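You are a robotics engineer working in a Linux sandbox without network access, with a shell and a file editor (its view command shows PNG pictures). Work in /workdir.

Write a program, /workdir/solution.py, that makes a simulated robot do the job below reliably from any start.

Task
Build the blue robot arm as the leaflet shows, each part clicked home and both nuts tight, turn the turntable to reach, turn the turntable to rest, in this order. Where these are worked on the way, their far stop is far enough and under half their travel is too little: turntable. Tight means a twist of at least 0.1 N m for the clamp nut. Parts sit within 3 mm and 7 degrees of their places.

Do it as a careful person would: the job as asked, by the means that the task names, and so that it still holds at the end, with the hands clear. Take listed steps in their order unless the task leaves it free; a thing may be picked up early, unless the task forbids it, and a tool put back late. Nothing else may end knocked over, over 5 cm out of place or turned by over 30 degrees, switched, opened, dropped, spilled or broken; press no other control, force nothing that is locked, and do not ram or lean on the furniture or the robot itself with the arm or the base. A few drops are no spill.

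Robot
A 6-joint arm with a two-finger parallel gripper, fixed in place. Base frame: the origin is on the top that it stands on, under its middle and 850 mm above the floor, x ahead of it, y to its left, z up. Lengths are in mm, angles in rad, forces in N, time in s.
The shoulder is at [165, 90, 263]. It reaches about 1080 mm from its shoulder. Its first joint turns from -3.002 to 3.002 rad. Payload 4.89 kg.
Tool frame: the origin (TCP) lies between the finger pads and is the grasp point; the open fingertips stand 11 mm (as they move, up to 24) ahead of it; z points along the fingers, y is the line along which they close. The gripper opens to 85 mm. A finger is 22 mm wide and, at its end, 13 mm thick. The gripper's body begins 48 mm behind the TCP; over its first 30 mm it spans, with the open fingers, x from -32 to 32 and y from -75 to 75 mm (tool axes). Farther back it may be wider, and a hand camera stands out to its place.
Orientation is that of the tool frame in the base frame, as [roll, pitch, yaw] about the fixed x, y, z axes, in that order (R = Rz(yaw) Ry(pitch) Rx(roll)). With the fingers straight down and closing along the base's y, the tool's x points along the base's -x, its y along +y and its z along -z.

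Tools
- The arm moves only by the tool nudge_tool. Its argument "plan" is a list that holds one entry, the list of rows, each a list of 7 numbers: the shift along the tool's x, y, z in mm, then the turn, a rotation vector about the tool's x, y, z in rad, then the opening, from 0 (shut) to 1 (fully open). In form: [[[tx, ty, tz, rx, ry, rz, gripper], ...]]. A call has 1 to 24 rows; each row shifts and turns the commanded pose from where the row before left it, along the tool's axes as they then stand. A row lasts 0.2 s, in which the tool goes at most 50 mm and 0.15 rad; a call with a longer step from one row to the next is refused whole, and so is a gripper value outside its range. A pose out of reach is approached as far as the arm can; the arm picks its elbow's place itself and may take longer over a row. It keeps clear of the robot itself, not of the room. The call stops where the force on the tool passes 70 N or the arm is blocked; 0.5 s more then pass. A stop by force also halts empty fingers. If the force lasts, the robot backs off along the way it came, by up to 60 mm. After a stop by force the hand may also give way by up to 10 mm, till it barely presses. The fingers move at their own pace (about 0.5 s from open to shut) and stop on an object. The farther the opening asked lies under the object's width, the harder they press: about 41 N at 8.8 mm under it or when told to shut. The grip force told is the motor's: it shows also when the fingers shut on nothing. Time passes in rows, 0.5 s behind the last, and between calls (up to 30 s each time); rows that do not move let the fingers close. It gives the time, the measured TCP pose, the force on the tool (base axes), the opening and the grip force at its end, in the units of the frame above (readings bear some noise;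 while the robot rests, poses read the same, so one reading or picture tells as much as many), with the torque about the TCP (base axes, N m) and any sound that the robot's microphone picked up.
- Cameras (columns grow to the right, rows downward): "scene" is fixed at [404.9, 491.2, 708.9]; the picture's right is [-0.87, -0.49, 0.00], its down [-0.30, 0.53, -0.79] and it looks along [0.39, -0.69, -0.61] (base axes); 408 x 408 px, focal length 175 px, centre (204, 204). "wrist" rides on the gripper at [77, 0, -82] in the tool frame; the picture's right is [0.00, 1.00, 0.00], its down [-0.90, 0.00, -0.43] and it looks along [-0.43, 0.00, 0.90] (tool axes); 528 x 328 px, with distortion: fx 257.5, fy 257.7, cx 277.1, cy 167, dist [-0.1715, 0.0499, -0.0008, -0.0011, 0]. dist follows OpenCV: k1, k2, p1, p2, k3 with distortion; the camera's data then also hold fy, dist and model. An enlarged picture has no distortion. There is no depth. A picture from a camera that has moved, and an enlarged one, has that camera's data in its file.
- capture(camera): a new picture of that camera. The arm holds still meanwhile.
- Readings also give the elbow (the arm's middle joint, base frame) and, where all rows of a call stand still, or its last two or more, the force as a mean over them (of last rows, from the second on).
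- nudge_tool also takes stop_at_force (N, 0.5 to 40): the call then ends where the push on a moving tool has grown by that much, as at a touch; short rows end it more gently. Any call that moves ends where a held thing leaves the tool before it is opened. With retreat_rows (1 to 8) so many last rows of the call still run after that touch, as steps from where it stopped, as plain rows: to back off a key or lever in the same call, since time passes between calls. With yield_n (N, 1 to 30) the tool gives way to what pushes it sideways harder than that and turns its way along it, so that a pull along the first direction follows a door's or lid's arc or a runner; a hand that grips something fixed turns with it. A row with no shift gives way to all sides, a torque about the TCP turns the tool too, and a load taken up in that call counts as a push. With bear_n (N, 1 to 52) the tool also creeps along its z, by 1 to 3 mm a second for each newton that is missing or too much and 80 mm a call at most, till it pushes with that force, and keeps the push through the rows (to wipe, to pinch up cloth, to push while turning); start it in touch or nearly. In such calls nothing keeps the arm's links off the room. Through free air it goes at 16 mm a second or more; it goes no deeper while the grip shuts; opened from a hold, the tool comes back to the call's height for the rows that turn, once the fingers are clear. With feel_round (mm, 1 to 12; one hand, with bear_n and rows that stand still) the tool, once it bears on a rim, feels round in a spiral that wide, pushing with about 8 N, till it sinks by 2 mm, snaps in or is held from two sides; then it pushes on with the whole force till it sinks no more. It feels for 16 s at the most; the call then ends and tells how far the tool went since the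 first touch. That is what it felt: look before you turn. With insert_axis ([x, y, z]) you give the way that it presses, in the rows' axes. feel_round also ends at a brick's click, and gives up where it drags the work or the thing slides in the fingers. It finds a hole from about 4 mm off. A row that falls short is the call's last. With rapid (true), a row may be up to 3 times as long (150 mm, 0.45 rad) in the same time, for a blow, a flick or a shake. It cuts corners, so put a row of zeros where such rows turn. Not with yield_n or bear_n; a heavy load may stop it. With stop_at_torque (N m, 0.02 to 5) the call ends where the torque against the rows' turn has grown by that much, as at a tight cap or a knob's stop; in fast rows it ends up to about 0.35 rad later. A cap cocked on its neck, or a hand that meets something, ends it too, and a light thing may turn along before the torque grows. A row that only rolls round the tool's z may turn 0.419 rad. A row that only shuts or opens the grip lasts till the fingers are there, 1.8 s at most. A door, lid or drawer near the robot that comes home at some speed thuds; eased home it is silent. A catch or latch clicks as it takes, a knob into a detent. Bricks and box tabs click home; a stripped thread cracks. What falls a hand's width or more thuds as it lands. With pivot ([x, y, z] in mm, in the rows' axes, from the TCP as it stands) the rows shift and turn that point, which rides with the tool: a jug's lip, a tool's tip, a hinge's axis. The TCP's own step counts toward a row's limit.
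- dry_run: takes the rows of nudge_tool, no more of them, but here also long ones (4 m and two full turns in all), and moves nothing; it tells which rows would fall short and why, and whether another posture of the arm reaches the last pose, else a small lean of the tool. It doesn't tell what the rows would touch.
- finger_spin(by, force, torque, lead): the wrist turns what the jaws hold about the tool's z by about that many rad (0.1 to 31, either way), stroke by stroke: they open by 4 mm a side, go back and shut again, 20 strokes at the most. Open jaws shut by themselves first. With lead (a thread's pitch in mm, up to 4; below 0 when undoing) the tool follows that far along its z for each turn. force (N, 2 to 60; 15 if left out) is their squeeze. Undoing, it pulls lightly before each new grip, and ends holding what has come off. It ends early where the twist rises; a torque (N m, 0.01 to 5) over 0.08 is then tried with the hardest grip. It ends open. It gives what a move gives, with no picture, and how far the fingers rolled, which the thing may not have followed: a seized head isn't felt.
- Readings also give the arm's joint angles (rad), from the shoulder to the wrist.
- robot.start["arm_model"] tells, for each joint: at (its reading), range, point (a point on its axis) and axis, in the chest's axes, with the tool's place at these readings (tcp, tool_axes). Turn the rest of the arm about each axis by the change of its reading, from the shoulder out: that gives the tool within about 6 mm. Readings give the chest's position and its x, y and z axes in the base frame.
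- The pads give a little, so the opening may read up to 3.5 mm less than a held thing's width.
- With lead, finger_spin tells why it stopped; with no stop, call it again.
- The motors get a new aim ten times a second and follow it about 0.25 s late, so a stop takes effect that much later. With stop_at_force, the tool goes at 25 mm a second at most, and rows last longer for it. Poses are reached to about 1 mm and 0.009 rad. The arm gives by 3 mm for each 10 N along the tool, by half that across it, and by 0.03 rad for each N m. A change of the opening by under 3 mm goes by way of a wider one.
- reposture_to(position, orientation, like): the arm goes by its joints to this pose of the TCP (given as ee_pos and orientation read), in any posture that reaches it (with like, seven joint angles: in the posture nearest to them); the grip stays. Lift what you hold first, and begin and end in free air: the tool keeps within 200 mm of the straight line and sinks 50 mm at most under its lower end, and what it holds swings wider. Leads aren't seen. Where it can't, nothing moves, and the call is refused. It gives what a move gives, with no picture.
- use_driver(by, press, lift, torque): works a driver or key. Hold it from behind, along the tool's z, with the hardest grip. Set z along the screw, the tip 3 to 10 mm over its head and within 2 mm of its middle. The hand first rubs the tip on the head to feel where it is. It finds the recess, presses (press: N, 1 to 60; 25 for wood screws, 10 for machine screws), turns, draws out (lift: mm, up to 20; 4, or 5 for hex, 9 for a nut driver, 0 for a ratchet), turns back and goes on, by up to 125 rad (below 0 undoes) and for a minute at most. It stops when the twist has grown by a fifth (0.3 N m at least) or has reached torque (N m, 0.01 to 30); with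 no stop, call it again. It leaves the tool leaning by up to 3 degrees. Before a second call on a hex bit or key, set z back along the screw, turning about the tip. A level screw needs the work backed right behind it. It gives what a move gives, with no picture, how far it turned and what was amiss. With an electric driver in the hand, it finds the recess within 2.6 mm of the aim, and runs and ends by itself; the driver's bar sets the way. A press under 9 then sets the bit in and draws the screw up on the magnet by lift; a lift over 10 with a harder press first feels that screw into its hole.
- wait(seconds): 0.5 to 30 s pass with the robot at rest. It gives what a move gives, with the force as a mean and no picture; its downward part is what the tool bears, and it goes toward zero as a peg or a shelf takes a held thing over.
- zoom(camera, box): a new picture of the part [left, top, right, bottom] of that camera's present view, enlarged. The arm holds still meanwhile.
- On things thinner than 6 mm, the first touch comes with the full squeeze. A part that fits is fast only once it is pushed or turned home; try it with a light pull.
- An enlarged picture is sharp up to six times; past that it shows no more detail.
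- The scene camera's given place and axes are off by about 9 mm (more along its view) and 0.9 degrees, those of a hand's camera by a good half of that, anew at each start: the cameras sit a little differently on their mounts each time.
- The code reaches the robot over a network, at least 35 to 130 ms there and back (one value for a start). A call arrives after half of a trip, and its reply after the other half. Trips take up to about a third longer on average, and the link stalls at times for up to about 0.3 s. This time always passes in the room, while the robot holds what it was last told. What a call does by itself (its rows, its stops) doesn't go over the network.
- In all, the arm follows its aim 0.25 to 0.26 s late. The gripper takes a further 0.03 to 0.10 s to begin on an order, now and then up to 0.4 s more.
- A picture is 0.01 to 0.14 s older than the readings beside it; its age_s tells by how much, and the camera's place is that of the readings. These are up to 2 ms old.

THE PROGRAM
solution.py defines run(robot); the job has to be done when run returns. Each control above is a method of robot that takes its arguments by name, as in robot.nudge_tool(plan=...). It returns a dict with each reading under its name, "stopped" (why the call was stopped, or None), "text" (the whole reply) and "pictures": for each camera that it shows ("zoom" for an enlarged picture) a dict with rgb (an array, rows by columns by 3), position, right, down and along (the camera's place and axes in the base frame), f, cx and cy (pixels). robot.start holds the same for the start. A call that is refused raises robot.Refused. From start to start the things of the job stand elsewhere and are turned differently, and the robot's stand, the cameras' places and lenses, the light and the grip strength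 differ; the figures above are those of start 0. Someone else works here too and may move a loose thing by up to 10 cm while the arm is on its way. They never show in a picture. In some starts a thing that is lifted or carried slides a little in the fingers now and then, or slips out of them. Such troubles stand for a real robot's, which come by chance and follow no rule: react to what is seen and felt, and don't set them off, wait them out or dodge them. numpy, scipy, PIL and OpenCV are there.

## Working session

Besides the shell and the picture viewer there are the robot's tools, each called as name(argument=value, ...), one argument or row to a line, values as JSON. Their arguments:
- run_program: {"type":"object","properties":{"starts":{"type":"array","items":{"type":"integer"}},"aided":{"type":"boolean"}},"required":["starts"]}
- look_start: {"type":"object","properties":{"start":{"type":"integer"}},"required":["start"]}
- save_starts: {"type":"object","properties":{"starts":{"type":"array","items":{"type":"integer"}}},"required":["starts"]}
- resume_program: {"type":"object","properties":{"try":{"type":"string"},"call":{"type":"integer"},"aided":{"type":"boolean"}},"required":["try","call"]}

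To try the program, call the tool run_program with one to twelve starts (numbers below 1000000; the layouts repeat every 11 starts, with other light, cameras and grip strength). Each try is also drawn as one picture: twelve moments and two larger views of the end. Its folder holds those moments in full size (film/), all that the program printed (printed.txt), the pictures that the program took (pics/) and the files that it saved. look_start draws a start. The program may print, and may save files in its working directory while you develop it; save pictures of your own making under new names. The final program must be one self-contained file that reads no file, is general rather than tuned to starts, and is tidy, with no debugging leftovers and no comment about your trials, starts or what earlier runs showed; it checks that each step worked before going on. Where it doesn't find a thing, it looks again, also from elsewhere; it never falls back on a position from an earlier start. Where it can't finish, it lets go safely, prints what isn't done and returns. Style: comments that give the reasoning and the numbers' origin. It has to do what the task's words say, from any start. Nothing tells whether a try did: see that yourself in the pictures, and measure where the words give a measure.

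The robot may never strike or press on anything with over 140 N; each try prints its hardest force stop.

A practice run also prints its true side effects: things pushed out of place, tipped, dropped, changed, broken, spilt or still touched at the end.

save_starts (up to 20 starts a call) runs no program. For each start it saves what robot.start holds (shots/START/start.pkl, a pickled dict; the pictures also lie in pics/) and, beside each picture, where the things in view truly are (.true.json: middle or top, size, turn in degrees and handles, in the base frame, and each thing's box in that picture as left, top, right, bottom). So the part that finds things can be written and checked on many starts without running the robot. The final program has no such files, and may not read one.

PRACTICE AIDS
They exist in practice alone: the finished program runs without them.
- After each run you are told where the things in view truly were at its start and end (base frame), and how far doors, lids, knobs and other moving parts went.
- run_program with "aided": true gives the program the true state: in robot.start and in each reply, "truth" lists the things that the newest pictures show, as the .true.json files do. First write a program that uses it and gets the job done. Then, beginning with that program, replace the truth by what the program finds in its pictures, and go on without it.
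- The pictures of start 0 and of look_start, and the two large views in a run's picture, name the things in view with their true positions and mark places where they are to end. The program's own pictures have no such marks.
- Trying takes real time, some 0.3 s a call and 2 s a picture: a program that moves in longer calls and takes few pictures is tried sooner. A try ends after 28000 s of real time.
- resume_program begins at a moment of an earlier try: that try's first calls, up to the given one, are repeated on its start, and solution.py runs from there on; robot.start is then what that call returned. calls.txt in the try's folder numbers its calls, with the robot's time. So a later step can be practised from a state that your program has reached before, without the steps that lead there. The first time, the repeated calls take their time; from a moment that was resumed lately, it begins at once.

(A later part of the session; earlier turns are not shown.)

```bash
cd /workdir && cat src/f_bench.py src/d_kit.py
```

```text
# ---------------------------------------------------------------- the bench

SURE, FAIR = 0.35, 0.22         # shares of a part's edges borne out: a part that is there shows 0.4 to 0.8, a wrong guess less


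def likelihood(T):
    """Few parts lie upside down, and many would look much the same if they did."""
    return 1.0 if T[2, 2] > -0.7 else 0.8


def printed(T, views):
    """Only its print tells the battery's top from its bottom: 1 if the views show print on the top at this pose,
    -1 if they show none, 0 if they don't show that face."""
    face = apply(T, [(x, y, 21.7) for x in np.arange(-16, 14, 0.5) for y in np.arange(-8, 8, 0.5)])
    shades = [np.percentile(sample(view.rgb, view.project(face)[0][None])[0, :, 0], (3, 60)) for view in views
              if angle(view.camera[:3, 3] - face[0], T[:3, 2]) < 1.2]
    return 0 if not shades else 1 if min(dark / usual for dark, usual in shades) < 0.85 else -1


class Bench:
    """What is known of the things on the bench."""

    def __init__(self):
        self.base = self.turntable = self.board = None
        self.parts = kit()

    def named(self, name):
        return next(part for part in self.parts if part.name == name)

    def things(self, but=()):
        """(solid, pose) of all that has been found, but for these parts."""
        fixed = zip(("base", "turntable", "parts board"), (self.base, self.turntable, self.board))
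        return ([(SOLIDS[name], T) for name, T in fixed if T is not None]
                + [(part.solid, part.T) for part in self.parts if part.T is not None and part not in but])

    def seat_of(self, part):
        carrier = {"base": self.base, "turntable": self.turntable}.get(part.carrier)
        return (self.seat_of(self.named(part.carrier)) if carrier is None else carrier) @ part.seat

    def loose(self):
        return [part for part in self.parts if not part.seated]

    def built(self):
        """The base and the turntable, each with all that sits on it, as two solids."""
        groups = [list(SHAPES["base"]), list(SHAPES["turntable"])]
        for part in self.parts:
            if part.seated:
                on_table = part.carrier != "base"
                T = inv(self.turntable if on_table else self.base) @ self.seat_of(part)
                groups[on_table] += [piece.moved(T) for piece in part.solid.pieces]
        return [Solid(pieces) for pieces in groups]

    def set_stand(self, base, turntable):
        self.base, self.turntable = planar(base), planar(turntable)
        for part in self.parts:
            if part.seated:
                part.T = self.seat_of(part)

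    @property
    def turned(self):
        """The turntable's angle from REST."""
        return wrap(heading(self.turntable[:3, 0]) - heading(self.base[:3, 0]))

    def track(self, views, base, reaches=(3, 1.5, 1), blockers=()):
        """Follows the turntable, and if asked the base, in new views: neither is fixed, so any push may move them.

        Returns the share of edges borne out; if that is too small, nothing is changed.
        """
        lower, upper = self.built()
        B, T, slack = self.base, self.turntable, reaches[0] / 3
        if base:
            B, support = fit(lower, B, views, reaches, [*blockers, (upper, T)], (slack, slack, 0.02, 2e-4, 2e-4, 0.01 * slack), most=900)
            T = B @ inv(self.base) @ T
        if base != "only":
            T, support = fit(upper, T, views, reaches, [*blockers, (lower, B)], (slack, slack, 0.02, 2e-4, 2e-4, 0.04 * slack), T, 1200)
            B = B if base else shifted(B, T[:3, 3] - B[:3, 3])
        if support > FAIR:
            self.set_stand(B, T)
        return support

    def sits(self, part, views, blockers=()):
        """Whether the views show a part in its seat; a part that they hardly show is taken to be there."""
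        seat, blockers = self.seat_of(part), self.things(but=[part]) + list(blockers)
        if sum(len(Edges(part.solid, seat, view, 1, blockers, 400).points) for view in views) < 30:
            return True
        held, support = fit(part.solid, seat, views, (2, 1), blockers, (0.5, 0.5, 0.1, 0.01, 0.01, 0.01))
        free, other = fit(part.solid, seat, views, (5, 2.5, 1), blockers, (2, 2, 3, 0.1, 0.1, 0.1))
        off = gap(free, held, part.solid.centre)[0] > 2.5 or angle(free[:3, 2], Z) > 0.1
        return support > 0.7 * FAIR and not (off and other > 1.25 * support)

    def to_come(self, part):
        """(solid, pose) of the parts that will sit in the arm by the time that this one goes in, and don't yet."""
        return [(other.solid, self.seat_of(other)) for other in self.parts[:self.parts.index(part)] if not other.seated]

    def ground(self, points, spare=0.0):
        """The height of what a loose part would lie on at these points, with the raised areas widened by spare."""
        x, y, _ = np.moveaxis(apply(inv(self.base), points), -1, 0)
        height = np.where(np.hypot(x, y) < 47.7 + spare, DECK, 9.0 * ((abs(x - 16) < 115.6 + spare) & (abs(y) < 65.8 + spare)))
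        if self.board is not None:
            over = np.all(abs(apply(inv(self.board), points)[..., :2]) < np.add(BOARD[:2], spare), -1)
            height = np.maximum(height, BOARD[2] * over)
        return height

    def spot_board(self, views):
        """The parts board, roughly: a rectangle of wood with none round it (the floor is wood too), on a 4 mm grid."""
        grid = np.stack([*np.meshgrid(np.arange(-900, 600, 4), np.arange(-700, 300, 4)), np.full((250, 375), BOARD[2])], -1)
        grid = apply(self.base, grid)
        wood, seen = np.zeros((2,) + grid.shape[:2], np.float32)
        for view in views:
            pixels, depth = view.project(grid)
            shows = view.inside(pixels) & (depth > 0)
            wood += shows * (lookup(view.blurred(1)[1], pixels, COLOURS.index("wood")) - 0.5)
            seen += shows
        offsets, best = np.stack(np.meshgrid(*[np.arange(-280, 281, 4)] * 2), -1), (0.0, None)
        for a in np.arange(0, np.pi, 0.03):
            beyond = (abs(offsets @ pose(turn=a * Z)[:2, :2]) - BOARD[:2]).max(2)
            inner, rim = beyond < 0, (beyond > 0) & (beyond < 20)
            score = cv2.filter2D(wood / np.maximum(seen, 1), -1, np.float32(inner / inner.sum() - rim / rim.sum()),
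                                 borderType=cv2.BORDER_CONSTANT)
            if score.max() > best[0]:
                best = score.max(), planar(pose(grid.reshape(-1, 3)[score.argmax()], (a + heading(self.base[:3, 0])) * Z))
        return best

    def fit_board(self, views):
        """Sets the parts board exactly; its pegs tell which way round it lies."""
        solid = SOLIDS["parts board"]
        T, _ = fit(solid, self.board, views, (12, 6, 3, 1.5), loose=(20, 20, 0.01, 1e-4, 1e-4, 0.1))
        pegs = Solid(solid.pieces[1:])
        self.board = planar(max((T, T @ pose(turn=np.pi * Z)), key=lambda P: fit(pegs, P, views, (2,), loose=[0.01] * 6)[1]))

    def laid(self, part, R, middle):
        """The pose of a part so turned, lying flat under this point."""
        T = pose(middle, R) @ pose(-part.solid.centre)
        return shifted(T, Z * (self.ground(middle) - apply(T, part.solid.corners)[:, 2].min()))

    def tipped(self, part, T):
        """The pose that a part sinks into from here: over an edge it tilts till its weight is lowest."""
        skin = part.solid.skin[::2]
        for step in (0.15, 0.06, 0.02, 0.006):
            poses = [about(apply(T, part.weight_at), (a * step, b * step, 0)) @ T
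                     for a, b in itertools.product((0, -1, 1, -2, 2), repeat=2)]
            points = np.array([apply(P, skin) for P in poses])
            lifts = (self.ground(points) - points[..., 2]).max(1)
            T = shifted(poses[lifts.argmin()], Z * lifts.min())
        return T

    def guesses(self, part, sketch, seed, rests):
        """The best matches round a seed (with None, anywhere in the sketch), for these attitudes and all headings."""
        def laid_at(pixel, R):
            spot = sketch.rays_end(pixel, 15)
            return self.laid(part, R, sketch.rays_end(pixel, apply(self.laid(part, R, spot), part.solid.centre)[2]))

        found = []
        for rest in rests:
            alike = sum(abs(rest[2] @ S[:3, :3] @ rest[2] - 1) < 0.01 for S in part.symmetries)
            count = int(2 * np.pi * part.solid.reach / 5 / alike) + 1
            for k in range(count):
                R = pose(turn=Z * 2 * np.pi * k / count / alike)[:3, :3] @ rest
                pixel = seed
                if seed is None:
                    score, T = sketch.match(part.solid, laid_at(sketch.middle, R), anywhere=True)
                    pixel = sketch.pixels(apply(T, part.solid.centre))
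                found.append(sketch.match(part.solid, laid_at(pixel, R)))
        return found

    def measure(self, part, T, views, reaches):
        """Fits a loose part from this pose on; returns its pose and the share of its edges borne out.

        Height and tilt show badly from above, so they are taken from how it must lie, unless the pictures clearly
        tell otherwise (it may lean on another part).
        """
        blockers = self.things(but=[part])
        views = [view for view in views if view.inside(view.project(apply(T, part.solid.centre))[0], -10)]
        free, free_support = fit(part.solid, T, views, reaches, blockers, (8, 8, 4, 0.1, 0.1, 0.2), most=250)
        if free_support < 0.7 * FAIR:
            return free, free_support
        T, support = fit(part.solid, self.tipped(part, free), views, (2, 1.5), blockers, (3, 3, 0.03, 0.002, 0.002, 0.1), most=250)
        if support < 0.8 * free_support:
            T, support = free, 0.8 * free_support
        if part.threaded and abs(T[2, 2]) < 0.99:         # a round part is reckoned to lie with its y axis level
            T = T @ pose(turn=Z * heading(T[2, :2]))
        return T, support

    def examine(self, part, views):
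        """Measures a part in close views. From afar most parts look much the same turned end for end, so that is tried too."""
        T, support = self.measure(part, part.T, views, (5, 2.5, 1.5))
        best = T, support * likelihood(T)
        for axis in (X, Y, Z):
            turn = about(part.solid.centre, np.pi * axis)
            if support > 0.7 * FAIR and not any(np.allclose(turn[:3, :3], S[:3, :3]) for S in part.symmetries):
                twin, share = self.measure(part, self.tipped(part, T @ turn), views, (4, 2, 1.5))
                best = max(best, (twin, 0.97 * share * likelihood(twin)), key=lambda entry: entry[1])
        T, support = best
        if part.name == "battery pack":
            over = T @ about(part.solid.centre, np.pi * X)
            T = over if printed(over, views) > printed(T, views) else T
        return T, support / likelihood(best[0])

    def judge(self, part, guesses, views):
        """Fits the best few distinct guesses to all views; returns the best pose and its share of edges borne out."""
        tried, best = [], (None, 0.0)
        for score, T in sorted(guesses, key=lambda guess: -guess[0]):
            if len(tried) == 6 or (tried and score < (0.85 if best[1] > SURE else 0.65) * tried[0][0]):
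                break
            if (any(np.all(np.less(gap(T, other, part.solid.centre), (12, 0.4))) for _, other in tried)
                    or any(np.linalg.norm(apply(T, part.solid.centre) - spot) < 15 for spot in part.not_at)):
                continue
            tried.append((score, T))
            tipped = self.tipped(part, T)
            for start in [T, tipped] if max(gap(T, tipped, part.solid.centre) / np.array([1.5, 0.04])) > 1 else [T]:
                P, support = self.measure(part, start, views, (6, 3, 1.5))
                support *= likelihood(P)
                if support > best[1] and not self.taken(apply(P, part.solid.skin[::5]), part):
                    best = P, support
        return best

    def taken(self, points, part):
        """Whether a good share of these points lies inside other things."""
        inside = points[:, 2] < self.ground(points) - 3
        for other in self.parts:
            if other.T is not None and other is not part and np.linalg.norm(other.middle - points.mean(0)) < 140:
                inside |= other.solid.distance(apply(inv(other.T), points)) < 0.5
        return inside.mean() > 0.12

    def seeds(self, part, sketches):
        """(sketch, seed) pairs on patches of the part's colour; of seeds at one spot, that nearest to a picture's middle."""
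        area = np.prod(np.sort(part.solid.high - part.solid.low)[1:]) * 0.6
        found = [(sketch, seed) for sketch in sketches for seed in sketch.blobs(part.colour, area)]
        others = [other for other in self.parts if other.T is not None and other is not part]
        kept, spots = [], []
        for sketch, seed in sorted(found, key=lambda entry: np.linalg.norm(entry[1] - entry[0].middle)):
            spot = sketch.rays_end(seed, 15)
            if (all(np.linalg.norm(spot - other) > 14 for other in spots)
                    and all(other.solid.distance(apply(inv(other.T), [spot]))[0] > 4 for other in others)):
                kept.append((sketch, seed))
                spots.append(spot)
        return kept

    def search(self, parts, views):
        """Looks for these parts in the views: the large ones first, and first as they usually lie and by their colour."""
        sketches = [Sketch(view, 1.0) for view in views]
        best = {part: 0.0 for part in parts}
        for usual, by_colour in ((True, True), (True, False), (False, True), (False, False)):
            for part in sorted(parts, key=lambda part: -part.solid.reach):
                if best[part] >= SURE or (by_colour and part.colour == "white"):
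                    continue
                rests = [R for k, R in enumerate(part.rests) if usual == (k == 0 or R[2, 2] > 0.95)]
                seeds = self.seeds(part, sketches) if by_colour else [(sketch, None) for sketch in sketches]
                guesses = [guess for sketch, seed in seeds for guess in self.guesses(part, sketch, seed, rests)]
                T, support = self.judge(part, guesses, views)
                if support > max(best[part] * 1.1, FAIR):
                    part.T, best[part] = T, support
        return best


# ---------------------------------------------------------------- the kit
# All sizes are measured on the kit itself. Each part is drawn as it sits in the leaflet: z up, the servo horns
# facing -y, the arm pointing along -x, and the origin at its foot (under its socket, if it has one).

SIDES = (-1, 1)
BOARD = (225, 88, 8)      # the plywood parts board: half its length and width, and its thickness
DECK = 68.5               # the turntable's top
STUD = (34.0, 16.1)       # the studs stand at plus and minus this x
POST_TOP = 88.4           # the clamp bar lies on the posts under the studs


def span(half, middle=0.0):
    return middle - half, middle + half


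def pocket(middle, inner, outer, z, colour):
    """Four walls round a pocket, from their inner and outer half sizes."""
    x, y = middle
    return ([wall(0, x + s * inner[0], x + s * outer[0], span(outer[1], y), z, colour) for s in SIDES]
            + [wall(1, y + s * inner[1], y + s * outer[1], span(inner[0], x), z, colour) for s in SIDES])


def cradle(x, inner, outer, back, slot, front, z):
    """A servo's seat: a back wall, and side walls with a slot for its lugs."""
    return ([wall(1, *back, span(inner, x), z, "blue")]
            + [wall(0, x + s * inner, x + s * outer, y, z, "blue")
               for s in SIDES for y in ((slot[1], back[1]), (front, slot[0]))])


def socket(colour):
    """The block that goes over a 16 x 6 mm tenon."""
    return [box(span(11.9), span(6.9), (0, 21.9), colour, 0.5), box(span(9), span(4), (-0.05, 1), "hole", 0)]


def servo(colour, half, height, lugs, label, shaft, shoulder):
    """A lying servo with its lugs, its label and its white horn, whose tenon points up from shoulder."""
    x, y = shaft
    return [box(span(half[0]), span(half[1]), (0, height), colour, 0.7),
            box(span(lugs[0]), span(1.15, lugs[1]), (1.1, height - 1.2), colour, 0.4),
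            box(span(label[0]), span(4.15, label[1]), (height - 1, height + 0.05), "white", 0),
            cylinder((x, height / 2), 5.5, (-half[1] - 2, -half[1]), colour, 1, sides=12),
            cylinder((x, height / 2), 7, span(3.9, y), "white", 1, sides=16),
            box(span(11, x), span(3.9, y), (height / 2 + 0.2, shoulder), "white", 0.7),
            tenon(span(8.05, x), span(3.05, y), (shoulder, shoulder + 17.4), "white")]


def claw_finger(colour, side):
    """side is 1 for the finger at the front, which bends out towards -y, and -1 for its mirror image."""
    def mirrored(points):
        return [(x, side * y) for x, y in points]

    return ([box((4.2 * s, 7.9 * s), span(7.9), (0, 11.9), colour) for s in SIDES]
            + [box(span(4.2), (4.2 * s, 7.9 * s), (0, 11.9), colour) for s in SIDES]
            + [prism(mirrored([(-7, 2.8), (-7, -7.7), (-30, -18.2), (-33.2, -10.2)]), (0, 10.1), colour, radius=0.5),
               prism(mirrored([(-30.7, -14.8), (-32.7, -17.9), (-58, -3.3), (-58, 4.8), (-50.3, 4.8)]),
                     (0, 10.1), colour, radius=0.5),
               box((-57.8, -49.3), (4.8 * side, 5.9 * side), (0.5, 9.6), "black", 0),
               box(span(6), (7.9 * side, 10.5 * side), (0, 5), colour)])


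def base_pieces():
    screws = [cylinder((x, 55.4 * s), 2.6, (8, 9.4), "grey", radius=0, sides=10) for x in (-89.4, 121.2) for s in SIDES]
    return ([box((-99.6, 131.6), span(65.8), (0, 9), "white", 1), cylinder((0, 0), 47.8, (9, 62), "white", sides=28),
             box(span(28, 97.6), span(19.8, -22.1), (9, 12), "black"),
             box(span(19.3, 98), span(2.2, -9), (12, 21), "black"), box(span(14.3, 98), span(2.2, -35), (12, 21), "black")]
            + [cylinder((98.2 + 12 * s, 31.9), 2.7, (8, 9.1), "brass", radius=0, sides=12) for s in SIDES]
            + pocket((98.2, 31.9), (26.6, 15.5), (30, 18.8), (9, 17.9), "white") + screws)


def turntable_pieces():
    return ([cylinder((0, 0), 47.7, (63.1, DECK), "blue", sides=48),
             prism([(-47.8, 0), (-37.8, 5.3), (-37.8, -5.3)], (DECK - 1, DECK + 0.05), "white", radius=0)]
            + cradle(0, 20.5, 24, (27.5, 31), (-2.4, 1.2), -10.8, (DECK, 78.7))
            + [cylinder((s * STUD[0], STUD[1]), 6.45, (DECK, POST_TOP), "blue", radius=0.6) for s in SIDES]
            + [cylinder((s * STUD[0], STUD[1]), 2.55, (POST_TOP, 102.8), "grey", radius=0.6, sides=12) for s in SIDES])


SHAPES = {
    "base": base_pieces(),
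    "turntable": turntable_pieces(),
    "parts board": [box(span(BOARD[0]), span(BOARD[1]), (0, BOARD[2]), "wood")]
    + [tenon(span(8, x), span(3, y), (BOARD[2], 23.6), "grey") for x, y in ((-178.3, 38.1), (-92.2, -62))],
    "battery pack": [box(span(25.85), span(14.85), (0, 21.7), "orange", 1.5),
                     box((19.6, 22), span(14.95), (-0.1, 21.8), "black", 1.5)],
    "control board": [box(span(27), span(17.9), (8, 9.5), "black", 0), box((15.1, 28.9), span(5.95), (9.5, 19.7), "grey", 0.4),
                      box(span(17), span(0.4, 13), (0, 8), "hand", 0), box(span(12), span(0.4, -13), (0, 8), "hand", 0)]
    + [cylinder((-20, 4.5 * s), 3.2, (9.5, 16.5), "grey", sides=12) for s in SIDES],
    "shoulder servo": servo("black", (19.75, 18.35), 20.2, (26.85, -8.75), (15.1, 13.8), (-10, -27.85), 20.8),
    "clamp bar": [box(span(42.9), span(7.95), (0, 7.8), "blue")]
    + [cylinder((s * STUD[0], 0), 3.1, (-0.05, 7.85), "hole", radius=0, sides=16) for s in SIDES],
    "clamp nut": [cylinder((0, 0), 8.35, (3.8, 12.8), "brass", radius=0.4), cylinder((0, 0), 5.4, (0, 3.8), "brass", sides=16),
                  cylinder((0, 0), 2.8, (-0.05, 12.85), "hole", radius=0, sides=12)],
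    "upper arm": socket("blue") + cradle(-11.5, 16.4, 19.9, (28.9, 32.5), (7.2, 10.2), -0.9, (101.1, 109))
    + [prism([(-11.9, 21.9), (11.9, 21.9), (3.3, 96.1), (-26.7, 96.1)], span(3.9), "blue", 1),
       prism([(-2.5, 21.9), (2.5, 21.9), (-9, 96.1), (-14, 96.1)], (3.9, 7), "blue", 1),
       prism([(7, 71), (7, 96.1), (27.9, 96.1)], span(3, -11.6), "blue", 0),
       box(span(19.9, -11.5), (-3.8, 32.5), (96.1, 101.1), "blue", 0.6)],
    "elbow servo": servo("purple", (15.65, 14.8), 17, (22.85, -5), (12.1, 10.55), (-7.95, -24.25), 17.5),
    "servo clip": [box(span(24.1), span(6.95), (22, 26), "white", 0.5)]
    + [box((20.5 * s, 24.2 * s), span(6.95), (0, 22), "white") for s in SIDES],
    "forearm": socket("green") + [box((-101, 0), span(2.9), (0.4, 21.8), "green", 0.5),
                                  box(span(10.8, -101), span(6.9), (0.3, 21.8), "green", 0.7),
                                  tenon(span(8, -101), span(2.95), (21.8, 39.3), "green")],
    "claw plate": socket("blue") + pocket((-26.05, 0), (6.4, 11.9), (9.5, 15), (4.4, 12.7), "blue")
    + [box((-40, -11.9), span(13), (0, 4.4), "blue", 0.7), box((-63.7, -40), span(24.8), (0, 4.4), "blue", 1)]
    + [tenon(span(4, -53.05), span(4, 12 * s), (4.4, 19.9), "blue", rise=2) for s in SIDES],
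    "claw servo": [box(span(5.95), span(11.35), (0, 21.3), "red", 0.6), box(span(5.95), span(16), (15.2, 17.6), "red", 0.4),
                   cylinder((0, -5.55), 5.4, (21.3, 26), "red", radius=0.5, sides=16),
                   cylinder((0, -5.55), 5.15, (26, 29.4), "white", radius=0.5, sides=16),
                   cylinder((0, 1.4), 2.8, (21.3, 25), "red", radius=0.6, sides=12)],
    "green claw finger": claw_finger("green", 1),
    "blue claw finger": claw_finger("blue", -1),
}
SOLIDS = {name: Solid(pieces) for name, pieces in SHAPES.items()}


def resting_attitudes(solid, weight_at, symmetries):
    """The rotations in which a solid lies still on a level surface, and the tilt that it takes to tip it from each."""
    hull = ConvexHull(solid.corners)
    downs, tilts = [], []
    for plane in hull.equations[np.argsort(-hull.equations @ np.r_[weight_at, 1])]:
        down, height = plane[:3], -plane @ np.r_[weight_at, 1]
        if any(angle(S[:3, :3] @ down, other) < 0.2 for other in downs for S in symmetries):
            continue
        feet = solid.corners[solid.corners @ down + plane[3] > -0.3]
        flat = (feet - weight_at) @ axes(down, np.eye(3)[np.abs(down).argmin()])[:, :2]
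        tilt = np.arctan2(-ConvexHull(flat, qhull_options="QJ").equations[:, 2].max(), height)
        if tilt > 0.12:
            downs.append(down)
            tilts.append(tilt)
    return [axes(-down, np.eye(3)[np.abs(down).argmin()]).T for down in downs], tilts


class Part:
    """One of the kit's parts, with where it belongs and what is known of it now.

    It sits at seat in the frame of its carrier, and goes in by depth. Each of its grips is a block of it
    that the pads may squeeze: (x span, y span, z span, the axis that they close along[, a turn about z]).
    """

    def __init__(self, name, colour, carrier, seat, depth, grips, symmetries=(), shape=None):
        self.name, self.colour, self.carrier, self.seat, self.depth = name, colour, carrier, pose(seat), depth
        self.grips, self.symmetries = grips, [np.eye(4), *symmetries]
        self.solid = solid = SOLIDS[shape or name]
        grid = np.stack(np.meshgrid(*(np.arange(a + 0.7, b, 1.5) for a, b in zip(solid.low, solid.high))), -1).reshape(-1, 3)
        self.weight_at = grid[solid.distance(grid) < 0].mean(0)
        self.rests, self.steadiness = resting_attitudes(solid, self.weight_at, self.symmetries)
        self.threaded = shape == "clamp nut"
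        self.clicks = not name.startswith("clamp")
        self.T = None                 # where it was last seen; None while that isn't known
        self.not_at = []              # where it seemed to be from afar, and was not
        self.seated = self.cleared = False

    def grasps(self):
        return Grasps(self)

    @property
    def middle(self):
        return apply(self.T, self.solid.centre)

    @property
    def size(self):
        """The height of a picture that holds all of it."""
        return 2 * self.solid.reach + 22


def kit():
    """The parts, in the order of the leaflet's steps."""
    def nut(name, side):
        return Part(name, "brass", "clamp bar", (side * STUD[0], 0, 7.8), 7, [(span(2), span(8.35), (3.8, 12.8), 1)],
                    [pose(turn=Z * k * np.pi / 12) for k in range(1, 24)], "clamp nut")

    def finger(colour, side):
        return Part(colour + " claw finger", colour, "claw plate", (-53.05, -12 * side, 4.4), 16,
                    [((-32, -10), span(4.6, 0.5 * side), (0, 10.1), 1, 0.44 * side), ((-30, -7), span(9, -9 * side), (0, 10.1), 2)])

    half_turns = [about((0, 0, 3.9), np.pi * axis) for axis in (Z, X, Y)]
    return [
        Part("battery pack", "orange", "base", (98.2, 31.9, 9.8), 9,
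             [(span(24), span(14.85), (1.5, 20.2), 1), (span(25.85), span(13), (1.5, 20.2), 0), (span(24), span(13), (0, 21.7), 2)]),
        Part("control board", "black", "base", (98, -22, 15.8), 6,
             [(span(26), span(17.9), (6.5, 9.5), 1), ((15.5, 28.5), span(5.95), (9.5, 19.7), 1)]),
        Part("shoulder servo", "black", "turntable", (0, 8.2, DECK + 0.4), 10,
             [(span(19), span(18.35), (0.7, 19.5), 1), (span(19.75), (-7, 17.6), (0.7, 19.5), 0), (span(19), span(17.6), (0, 20.2), 2)]),
        Part("clamp bar", "blue", "turntable", (0, STUD[1], POST_TOP + 0.4), 15,
             [(span(40), span(7.95), (0, 7.8), 1), (span(28), span(7.9), (0, 7.8), 2)], half_turns),
        nut("left clamp nut", -1),
        nut("right clamp nut", 1),
        Part("upper arm", "blue", "shoulder servo", (-10, -27.85, 21.4), 18,
             [(span(19.9, -11.5), (-1, 32), (96.5, 108), 0), (span(11.9), span(6.5), (0.5, 21.5), 0),
              (span(11.5), span(6.9), (0.5, 21.5), 1)]),
        Part("elbow servo", "purple", "upper arm", (-11.5, 13.7, 101.1), 8,
             [(span(15.65), (-3.5, 14), (0.7, 16.3), 0), (span(15), span(14.8), (0.7, 16.3), 1), (span(15), span(14), (0, 17), 2)]),
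        Part("servo clip", "white", "upper arm", (-11.5, 22, 96), 22,
             [(span(24.2), span(6.9), (8, 25.5), 0), (span(23), span(6.95), (22, 26), 1)], [pose(turn=np.pi * Z)]),
        Part("forearm", "green", "elbow servo", (-7.95, -24.25, 17.9), 18,
             [(span(11.4), span(6.9), (0.5, 21.4), 1), ((-89, -13), span(2.9), (1, 21.3), 1),
              (span(8, -101), span(2.9), (22, 36.8), 0), ((-89, -13), span(2.5), (0.4, 21.8), 2)]),
        Part("claw plate", "blue", "forearm", (-101, 0, 22), 18,
             [(span(11.4), span(6.9), (0.5, 21.4), 1), ((-63, -41), span(24.8), (0.5, 4), 1), (span(9, -26), span(15), (4.4, 12.7), 1)]),
        Part("claw servo", "red", "claw plate", (-26.05, 0, 4.4), 9,
             [(span(5.5), span(16), (15.2, 17.6), 1), (span(5.95), span(11), (0.6, 20.7), 0)]),
        finger("green", 1),
        finger("blue", -1),
    ]
```

```bash
cd /workdir && cat src/g_plan.py
```

```text
# ---------------------------------------------------------------- planning
# Choices are made by cost: 1 is a slight drawback, such as a hand that leans by 45 degrees; infinity can't be done.

ROOM, TIGHT = 12.0, 7.0       # how much wider than a part the fingers open; the lesser where things are close
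APPROACH = 30.0               # the hand comes to a grip, and leaves it, along its own axis over this far
HOVER = 12.0                  # a part is brought this far over the mouth of its seat
AGAIN = 5.0                   # the cost of putting a part down to take it anew
LINK = 62.0                   # the radius of the wrist's housings, with some to spare


@functools.lru_cache(None)
def swept(width, room=0.0, travel=0.0):
    """The boxes that the hand fills while it opens by room and draws back by travel."""
    shut, opened = hand_boxes(width), hand_boxes(min(FULL, width + room))
    boxes = np.stack([np.minimum(shut[:, 0], opened[:, 0]) - travel * Z, np.maximum(shut[:, 1], opened[:, 1])], 1)
    boxes[4:] += [[-2], [2]]      # only the fingers' ends are known exactly
    return boxes


def box_corners(boxes):
    return boxes[:, list(itertools.product((0, 1), repeat=3)), (0, 1, 2)].reshape(-1, 3)


def nearest(points, boxes):
    """The least distance from points to boxes, up to 20 mm."""
    points = points[np.all((points > boxes[:, 0].min(0) - 20) & (points < boxes[:, 1].max(0) + 20), axis=1)].astype(np.float32)
    low, high = boxes.astype(np.float32).transpose(1, 2, 0)[..., None]
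    outside = np.maximum(np.maximum(low - points.T[:, None], points.T[:, None] - high), 0)
    return np.sqrt(np.square(outside).sum(0).min(initial=400))


def crowding(clearance):
    """The cost of passing this near to something: poses are reached to about 1 mm, and things are seen to 0.5."""
    return np.inf if clearance < 1.5 else 0.15 * max(0.0, 5 - clearance) ** 2


def over_ground(height):
    """The clearance that a height counts as: the ground is known well, and a light touch on it does no harm."""
    return height + 2.3 if height > 1.2 else 0.0


def cheapest(bounds, extra):
    """The index for which bounds[index] + extra(*index) is least, and that sum; extra is dear and never below 0."""
    best, least = None, np.inf
    for flat in np.argsort(bounds, axis=None):
        index = np.unravel_index(flat, bounds.shape)
        if bounds[index] >= least:
            break
        total = bounds[index] + extra(*index)
        if total < least:
            best, least = index, total
    return best, least


def within_reach(T):
    """This tool pose, leaned out or in no more than the arm needs to reach it."""
    sideways = cross(unit((T[:3, 3] - FIRST_AXIS) * (1, 1, 0)), Z)
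    for lean in sorted(np.arange(-0.8, 0.81, 0.1), key=abs):
        leaned = tool_pose(T[:3, 3], apply(pose(turn=lean * sideways), T[:3, 2]), np.clip(roll_of(T), 0.001 - ROLL, ROLL - 0.001))
        if links(leaned) is not None:
            return leaned
    return T


class Space:
    """The free room over the bench, with these parts left out and more (solid, pose) pairs put in.

    Things are taken as points on their skins: all of them within 100 mm of near, a few of them elsewhere.
    """

    def __init__(self, bench, but=(), near=None, more=()):
        self.bench, self.things = bench, bench.things(but) + list(more)
        points = np.vstack([apply(T, solid.skin) for solid, T in self.things])
        points = points[points[:, 2] > bench.ground(points) + 0.5]
        self.points = self.few = points[np.unique(np.floor(points / 6) @ (1, 1e3, 1e6), return_index=True)[1]]
        if near is not None:
            self.points = np.vstack([self.few, points[np.linalg.norm(points - near, axis=1) < 100]])
        self.tall = self.few[self.few[:, 2] > 45]

    def off_furniture(self, points, radius=0.0):
        """The leaflet leans on its stand right behind the base, before a cabinet: all stays in front of both."""
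        _, y, z = apply(inv(self.bench.base), points).T
        return np.all((y + 1.2 * radius < np.minimum(75 + 0.7 * z, 260)) | (z - radius > 450))

    def arm_fits(self, T):
        points = links(T)
        if points is None:
            return False
        points = np.vstack([points, (points[1:] + points[:-1]) / 2])
        return (points[:, 2].min() > LINK + 15 and self.off_furniture(points, LINK)
                and np.square(self.tall[:, None] - points).sum(2).min(initial=np.inf) > LINK ** 2)

    def clearance(self, T, boxes):
        """How far the hand stays from everything at this tool pose (0 where the arm can't be so)."""
        corners = apply(T, box_corners(boxes))
        over = over_ground((corners[:, 2] - self.bench.ground(corners, spare=2)).min())
        if over == 0 or not self.off_furniture(corners) or not self.arm_fits(T):
            return 0.0
        return min(over, nearest(apply(inv(T), self.points), boxes))

    def grip_cost(self, T, width, room, lift):
        """The cost of being at this grip with the fingers open, and of rising from it by lift with them shut."""
        if links(T) is None or links(drawn_back(T, APPROACH)) is None or links(raised(T, lift)) is None:
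            return np.inf
        cost = crowding(self.clearance(T, swept(width, room, APPROACH)))
        for height in (0.3 * lift, lift):
            if cost < np.inf and self.clearance(raised(T, height), swept(width)) < 2:
                return np.inf
        return cost + 0.03 * roll_of(T) ** 2

    def spots(self, part):
        """Points on the parts board to put a part down at: the emptiest first, and those in easy reach."""
        spots = apply(self.bench.board, [(x, y, BOARD[2]) for x in range(-200, 201, 20) for y in range(-60, 61, 20)])
        free = np.array([np.linalg.norm((self.few - spot)[:, :2], axis=1).min() for spot in spots])
        far = np.linalg.norm((spots - FIRST_AXIS)[:, :2], axis=1)
        inside = (BOARD[:2] - abs(apply(inv(self.bench.board), spots)[:, :2])).min(1)
        return spots[np.argsort((np.maximum(0, part.solid.reach + 45 - free) / 20) ** 2 + ((far - 630) / 200) ** 2
                                + (np.maximum(0, part.solid.reach + 25 - inside) / 20) ** 2)]

    def route(self, start, goal, boxes, margin=15):
        """Poses to go by from start to goal: up, across at a safe height and down; None if no way is found."""
        ends = [(T[:3, 3], 0.7 * self.clearance(T, boxes)) for T in (start, goal)]

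        def clear(*stops):
            for A, B in zip(stops, stops[1:]):
                for T in between(A, B, 25, 0.15):
                    # The margin is kept from everything, but for near the ends, which may be closer themselves.
                    wanted = min([margin] + [own + 0.01 * margin * np.linalg.norm(T[:3, 3] - end) for end, own in ends])
                    if self.clearance(T, boxes) < wanted or links(T) is None:
                        return False
            return True

        def exits(T, height):
            """Ways from an end up to this height: straight, or first out from under whatever is over it."""
            front, inward = -self.bench.base[:3, 1], unit((FIRST_AXIS - T[:3, 3]) * (1, 1, 0))
            for away in (np.zeros(3), -80 * T[:3, 2], 100 * front + 30 * Z, 200 * front + 30 * Z, 100 * inward + 30 * Z,
                         30 * Z - 100 * inward):
                out = within_reach(shifted(T, away))
                top = within_reach(raised(out, max(0, height - out[2, 3])))
                if clear(T, out, top):
                    yield [out, top]

        hang = max(T[2, 3] - apply(T, box_corners(boxes))[:, 2].min() for T in (start, goal))
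        low = 90 + hang       # over all loose things, also over those that someone has moved
        if (min(start[2, 3], goal[2, 3]) > low or gap(start, goal)[0] < 40) and clear(start, goal):
            return [goal]
        detour = apply(self.bench.base, (-200, -260, 0))
        for height in sorted({low, max(low, start[2, 3], goal[2, 3]), max(low, 200), 290 + hang}):
            for up, down in itertools.product(*(itertools.islice(exits(T, height), 3) for T in (start, goal))):
                A, B = up[-1], down[-1]
                middle = within_reach(tool_pose(detour + height * Z, A[:3, 2] + B[:3, 2] - Z, (roll_of(A) + roll_of(B)) / 2))
                for via in ([], [middle]):
                    if clear(A, *via, B):
                        stops = [start] + up + via + down[::-1] + [goal]
                        return [Q for P, Q in zip(stops, stops[1:]) if max(gap(P, Q)) > 0.01]
        return self.route(start, goal, boxes, 7) if margin > 7 else None

    def stance(self, target, distance, rolls, acrosses, unlike=None, aside=0.3):
        """A free tool pose from which the camera sees target, at this distance and one of these rolls and angles
        across the picture. Where there is a choice it looks from 30 degrees off plumb, and unlike another sight line."""
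        leans = [np.zeros(3)] + [np.tan(lean) * level(k * np.pi / 4) for lean in (0.15, 0.3, 0.45, 0.6, 0.8) for k in range(8)]
        poses, costs = [], []
        for lean, roll in itertools.product(leans, rolls):
            R = tool_pose(target, -Z - lean, roll)[:3, :3]
            for across in acrosses:
                ray = R @ unit([-np.tan(aside), np.tan(across), 1])
                poses.append(pose(target - distance * ray - R @ CAMERA[:3, 3], R))
                costs.append(4 * lean @ lean + 0.2 * abs(roll) + (len(acrosses) > 1) * ((angle(ray, -Z) - 0.55) / 0.25) ** 2
                             + (0 if unlike is None else (max(0, 0.9 - angle(ray, unlike)) / 0.2) ** 2))
        blockers = [(solid, T) for solid, T in self.things if apply(T, solid.corners)[:, 2].max() > target[2] + 60]
        spots = target + 20 * np.array([Z, X + Z, Y + Z, Z - X, Z - Y])

        def hindrance(k):
            if self.clearance(poses[k], swept(FULL)) < 18:
                return np.inf
            return 2.0 * hidden(spots, apply(poses[k], CAMERA[:3, 3]), blockers).sum()

        best, _ = cheapest(np.array(costs), hindrance)
        return None if best is None else poses[best[0]]


class Grasps:
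    """The ways to hold a part: tool poses in its frame, with their widths and what speaks against them."""

    def __init__(self, part):
        self.part, rows = part, []
        for *spans, axis, turn in (grip + (0.0,) * (5 - len(grip)) for grip in part.grips):
            R, spans = pose(turn=turn * Z)[:3, :3], np.array(spans, float)
            lines = [[spans[k].mean()] if k == axis else np.arange(spans[k, 0] + 0.25, spans[k, 1], 0.5) for k in range(3)]
            face = np.array(list(itertools.product(*lines))) @ R.T
            close, width = R[:, axis], round(np.ptp(spans[axis]), 1)
            for slope in np.arange(24) * np.pi / 12:
                ahead = R @ (np.cos(slope) * np.roll(X, axis + 1) + np.sin(slope) * np.roll(X, axis + 2))
                rows += self.across_face(face, close, ahead, width)
        self.G, self.width, self.hold, self.push = (np.array(column) for column in zip(*rows))
        self.own_cost = functools.lru_cache(None)(self.own_cost)

    def across_face(self, face, close, ahead, width):
        """The grasps on a face (given as points half a mm apart) with the fingers pointing along ahead."""
        side, centre, rows = cross(close, ahead), face.mean(0), []
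        turns = [axes(ahead, sign * side) for sign in SIDES]
        deep, wide = (face - centre) @ ahead, (face - centre) @ side
        weight = (self.part.weight_at - centre) @ np.column_stack([ahead, side])
        count = max(1, int((wide.max() + 3) / 5))
        for offset in 5.0 * np.arange(-count, count + 1):
            d, w = deep[abs(wide - offset) < 11], wide[abs(wide - offset) < 11]
            for depth in (4.5, 6, 8, 11, 14):
                tip = d.min() + depth
                sure = 0.25 * np.count_nonzero((abs(w - offset) < 9.5) & (d < tip - 1.5))       # mm2, if it is 1.5 mm off
                if sure < 10 or tip > d.max() + 3.5:
                    continue
                touch = np.array([d[d < tip], w[d < tip]])
                middle = touch.mean(1)
                spread = np.sqrt(touch.var(1).sum())          # friction resists a twist in proportion to this
                hold = ((2.5 / spread) ** 2 + 40 / sure + np.square((weight - middle) / 12 / spread).sum()
                        + ((middle[1] - offset) / 12) ** 2 + (depth / 30) ** 2)
                lever = np.hypot(*(centre + middle[0] * ahead + middle[1] * side)[:2])      # it goes home along its own z axis
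                push = (lever / 2.5 / spread) ** 2
                if self.part.threaded and (ahead[2] > -0.999 or offset):
                    push = np.inf                             # the wrist has to spin it about that axis
                rows += [(pose(centre + side * offset + ahead * (tip - fingertip(width)), R), width, hold, push) for R in turns]
        return rows

    def own_cost(self, g):
        """The cost of the part's other features being in the hand's way."""
        points = apply(inv(self.G[g]), self.part.solid.skin)
        boxes, beside = swept(self.width[g], ROOM, APPROACH), abs(points[:, 1]) > self.width[g] / 2 + 0.7
        return crowding(min(nearest(points[beside], boxes[:4]), nearest(points[::3], boxes[4:])))

    def slant(self, R, steepest):
        """For each of the part's symmetries and each grasp: the cost of the hand's lean if the part is turned so."""
        ups = np.array([R[2, :3] @ S[:3, :3] for S in self.part.symmetries])
        lean = np.arccos(np.clip(-ups @ self.G[:, :3, 2].T, -1, 1))
        return np.where(lean < steepest, (lean / 0.8) ** 2, np.inf)

    def on_flat(self, R):
        """For each grasp: the cost of using it on the part lying so on an empty, level surface."""
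        costs = self.slant(R, 1.15)
        for cost, S in zip(costs, self.part.symmetries):
            up = R[2] @ S[:3, :3]
            heights = up @ self.G[:, :3] - (0, 0, 0, (self.part.solid.corners @ up).min())
            for width in set(self.width):
                over = (heights[self.width == width, :3] @ box_corners(swept(width, ROOM)).T).min(1) + heights[self.width == width, 3]
                cost[self.width == width] += [crowding(over_ground(height)) for height in over]
        return costs.min(0)

    def spurn(self, g):
        """Makes a grasp that has failed, and those like it, dearer."""
        self.hold = self.hold + 1.5 * ((self.width == self.width[g]) & (self.G[:, :3, 2] @ self.G[g, :3, 2] > 0.95))


# The grasp's number, the part's pose that it goes with, how much wider the fingers open, whether it leads straight
# to the seat, how far askew it comes, and the cost of the whole way to the seat.
Step = collections.namedtuple("Step", "g T room straight twist cost")


class Planner:
    """Finds how to get a part to its seat: in one go, or by putting it down in between, turned or within better reach."""

    def __init__(self, bench, part, more=(), gone=()):
        self.bench, self.part, self.grasps = bench, part, part.grasps
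        self.seat = bench.seat_of(part)
        self.here, self.there = (Space(bench, [part, *gone], apply(T, part.solid.centre), more) for T in (part.T, self.seat))
        self.seat_slant = self.grasps.slant(self.seat, 1.65)
        self.seat_bound = self.seat_slant.min(0) + self.grasps.push
        self.at_seat = functools.lru_cache(None)(self.at_seat)

    def at_seat(self, g):
        """The seat's pose (of those that look alike) that suits this grasp, and the cost beyond seat_bound."""
        G, width, seats = self.grasps.G[g], self.grasps.width[g], [self.seat @ S for S in self.part.symmetries]
        best, cost = cheapest(self.seat_slant[:, g] - self.seat_slant[:, g].min(),
                              lambda s: self.there.grip_cost(seats[s] @ G, width, TIGHT, self.part.depth + HOVER))
        return (None if best is None else seats[best[0]]), cost

    def at_rest(self, space, T, g):
        """How wide the fingers open for this grasp on the part lying at T, and the cost."""
        G, width = self.grasps.G[g], self.grasps.width[g]
        cost = space.grip_cost(T @ G, width, ROOM, 35)
        tight = 0.7 + space.grip_cost(T @ G, width, TIGHT, 35) if cost > 0.7 else np.inf
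        return (ROOM, cost) if cost <= tight else (TIGHT, tight)

    def onward(self):
        """For each resting attitude: the cost of each grasp there, and the cost and first grasp of the best way on."""
        grasps = self.grasps
        flat = np.array([grasps.on_flat(R) + (0.2 / steady) ** 2 for R, steady in zip(self.part.rests, self.part.steadiness)])
        ways = [cheapest(cost + grasps.hold + self.seat_bound,
                         lambda g: np.inf if grasps.own_cost(g) == np.inf else grasps.own_cost(g) + self.at_seat(g)[1])
                for cost in flat]
        for _ in range(2):
            later = flat + AGAIN + np.array([[cost] for _, cost in ways])
            ways = [min(way, cheapest(cost + grasps.hold + later.min(0), grasps.own_cost), key=lambda way: way[1])
                    for way, cost in zip(ways, flat)]
        return flat, np.array([cost for _, cost in ways]), [index and index[0] for index, _ in ways]

    def first_step(self, straight=True, twist=0.0):
        """The best way to begin, or None; unless straight is allowed it is one that puts the part down again.

        With a twist the fingers come that much askew, so that they turn the part where it lies as they shut.
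        """
        grasps = self.grasps
        bounds = grasps.slant(self.part.T, 1.15) + grasps.hold

        @functools.lru_cache(None)
        def taking(s, g):
            if grasps.own_cost(g) == np.inf:
                return None, None, np.inf
            T = self.part.T @ self.part.symmetries[s]
            T, room, cost = self.twisting(T, g, twist) if twist else (T, *self.at_rest(self.here, T, g))
            return T, room, cost + grasps.own_cost(g)

        best, cost = None, np.inf
        if straight:
            best, cost = cheapest(bounds + self.seat_bound, lambda s, g: taking(s, g)[2] if taking(s, g)[2] == np.inf
                                  else taking(s, g)[2] + self.at_seat(g)[1])
        if cost > AGAIN + 2:
            flat, onward, _ = self.onward
            other, longer = cheapest(bounds + (flat + AGAIN + onward[:, None]).min(0), lambda s, g: taking(s, g)[2])
            if longer < cost:
                best, cost, straight = other, longer, False
        return best and Step(best[1], *taking(*best)[:2], straight, twist, cost)

    def twisting(self, T, g, twist):
        """For a grasp that comes askew: the pose into which it turns the part, how wide it opens, and the cost."""
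        G, width, skin = self.grasps.G[g], self.grasps.width[g], self.part.solid.skin[::3]
        turned = about(apply(T @ G, Z * (fingertip(width) - 4)), twist * Z) @ T
        room = round(ROOM + 24 * np.tan(abs(twist)) + width * (1 / np.cos(twist) - 1))
        cost = self.here.grip_cost(turned @ G, width, room, 10) if width + room < FULL else np.inf
        if cost < np.inf:
            points = apply(turned, skin)
            if (nearest(apply(inv(turned @ G) @ T, skin), swept(width + room, 0, APPROACH)) < 2
                    or np.any(points[:, 2] < self.bench.ground(points) - 1.5) or self.bench.taken(points, self.part)):
                cost = np.inf
        return turned, room, cost

    def parking(self, g, H):
        """A pose on the parts board at which to put down the part, held by grasp g at H in the tool's frame,
        so that it can be taken on from there, even once the whole arm is built. None if there is none."""
        bench, part, grasps = self.bench, self.part, self.grasps
        flat, onward, following = self.onward
        space = Space(bench, [part], more=bench.to_come(part))
        spots = space.spots(part)[:40]
        turns = [pose(turn=Z * k * np.pi / 6) for k in range(12)]
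        for rest in np.argsort(flat[:, g] + onward):
            if flat[rest, g] + onward[rest] == np.inf:
                break
            R, G = pose(turn=part.rests[rest]), grasps.G[following[rest]]
            leaving, taking = (min(part.symmetries, key=lambda S: (R @ S @ tool)[2, 2] + abs((R @ S @ tool)[2, 1]))
                               for tool in (inv(H), G))

            def laid(i, k):
                return bench.laid(part, (turns[k] @ R @ leaving)[:3, :3], spots[i])

            def trouble(i, k):
                T = laid(i, k)
                corners = apply(T, part.solid.corners)
                if (np.any(abs(apply(inv(bench.board), corners)[:, :2]) > np.subtract(BOARD[:2], 6))
                        or nearest(apply(inv(T), space.few), np.array([[part.solid.low, part.solid.high]])) < 14):
                    return np.inf
                cost = space.grip_cost(T @ inv(H), grasps.width[g], ROOM, 35)
                return cost if cost == np.inf else cost + self.at_rest(space, T @ inv(leaving) @ taking, following[rest])[1]

            best, _ = cheapest(np.add.outer(0.3 * np.arange(len(spots)), np.zeros(len(turns))), trouble)
            if best:
                return laid(*best)
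        return None
```

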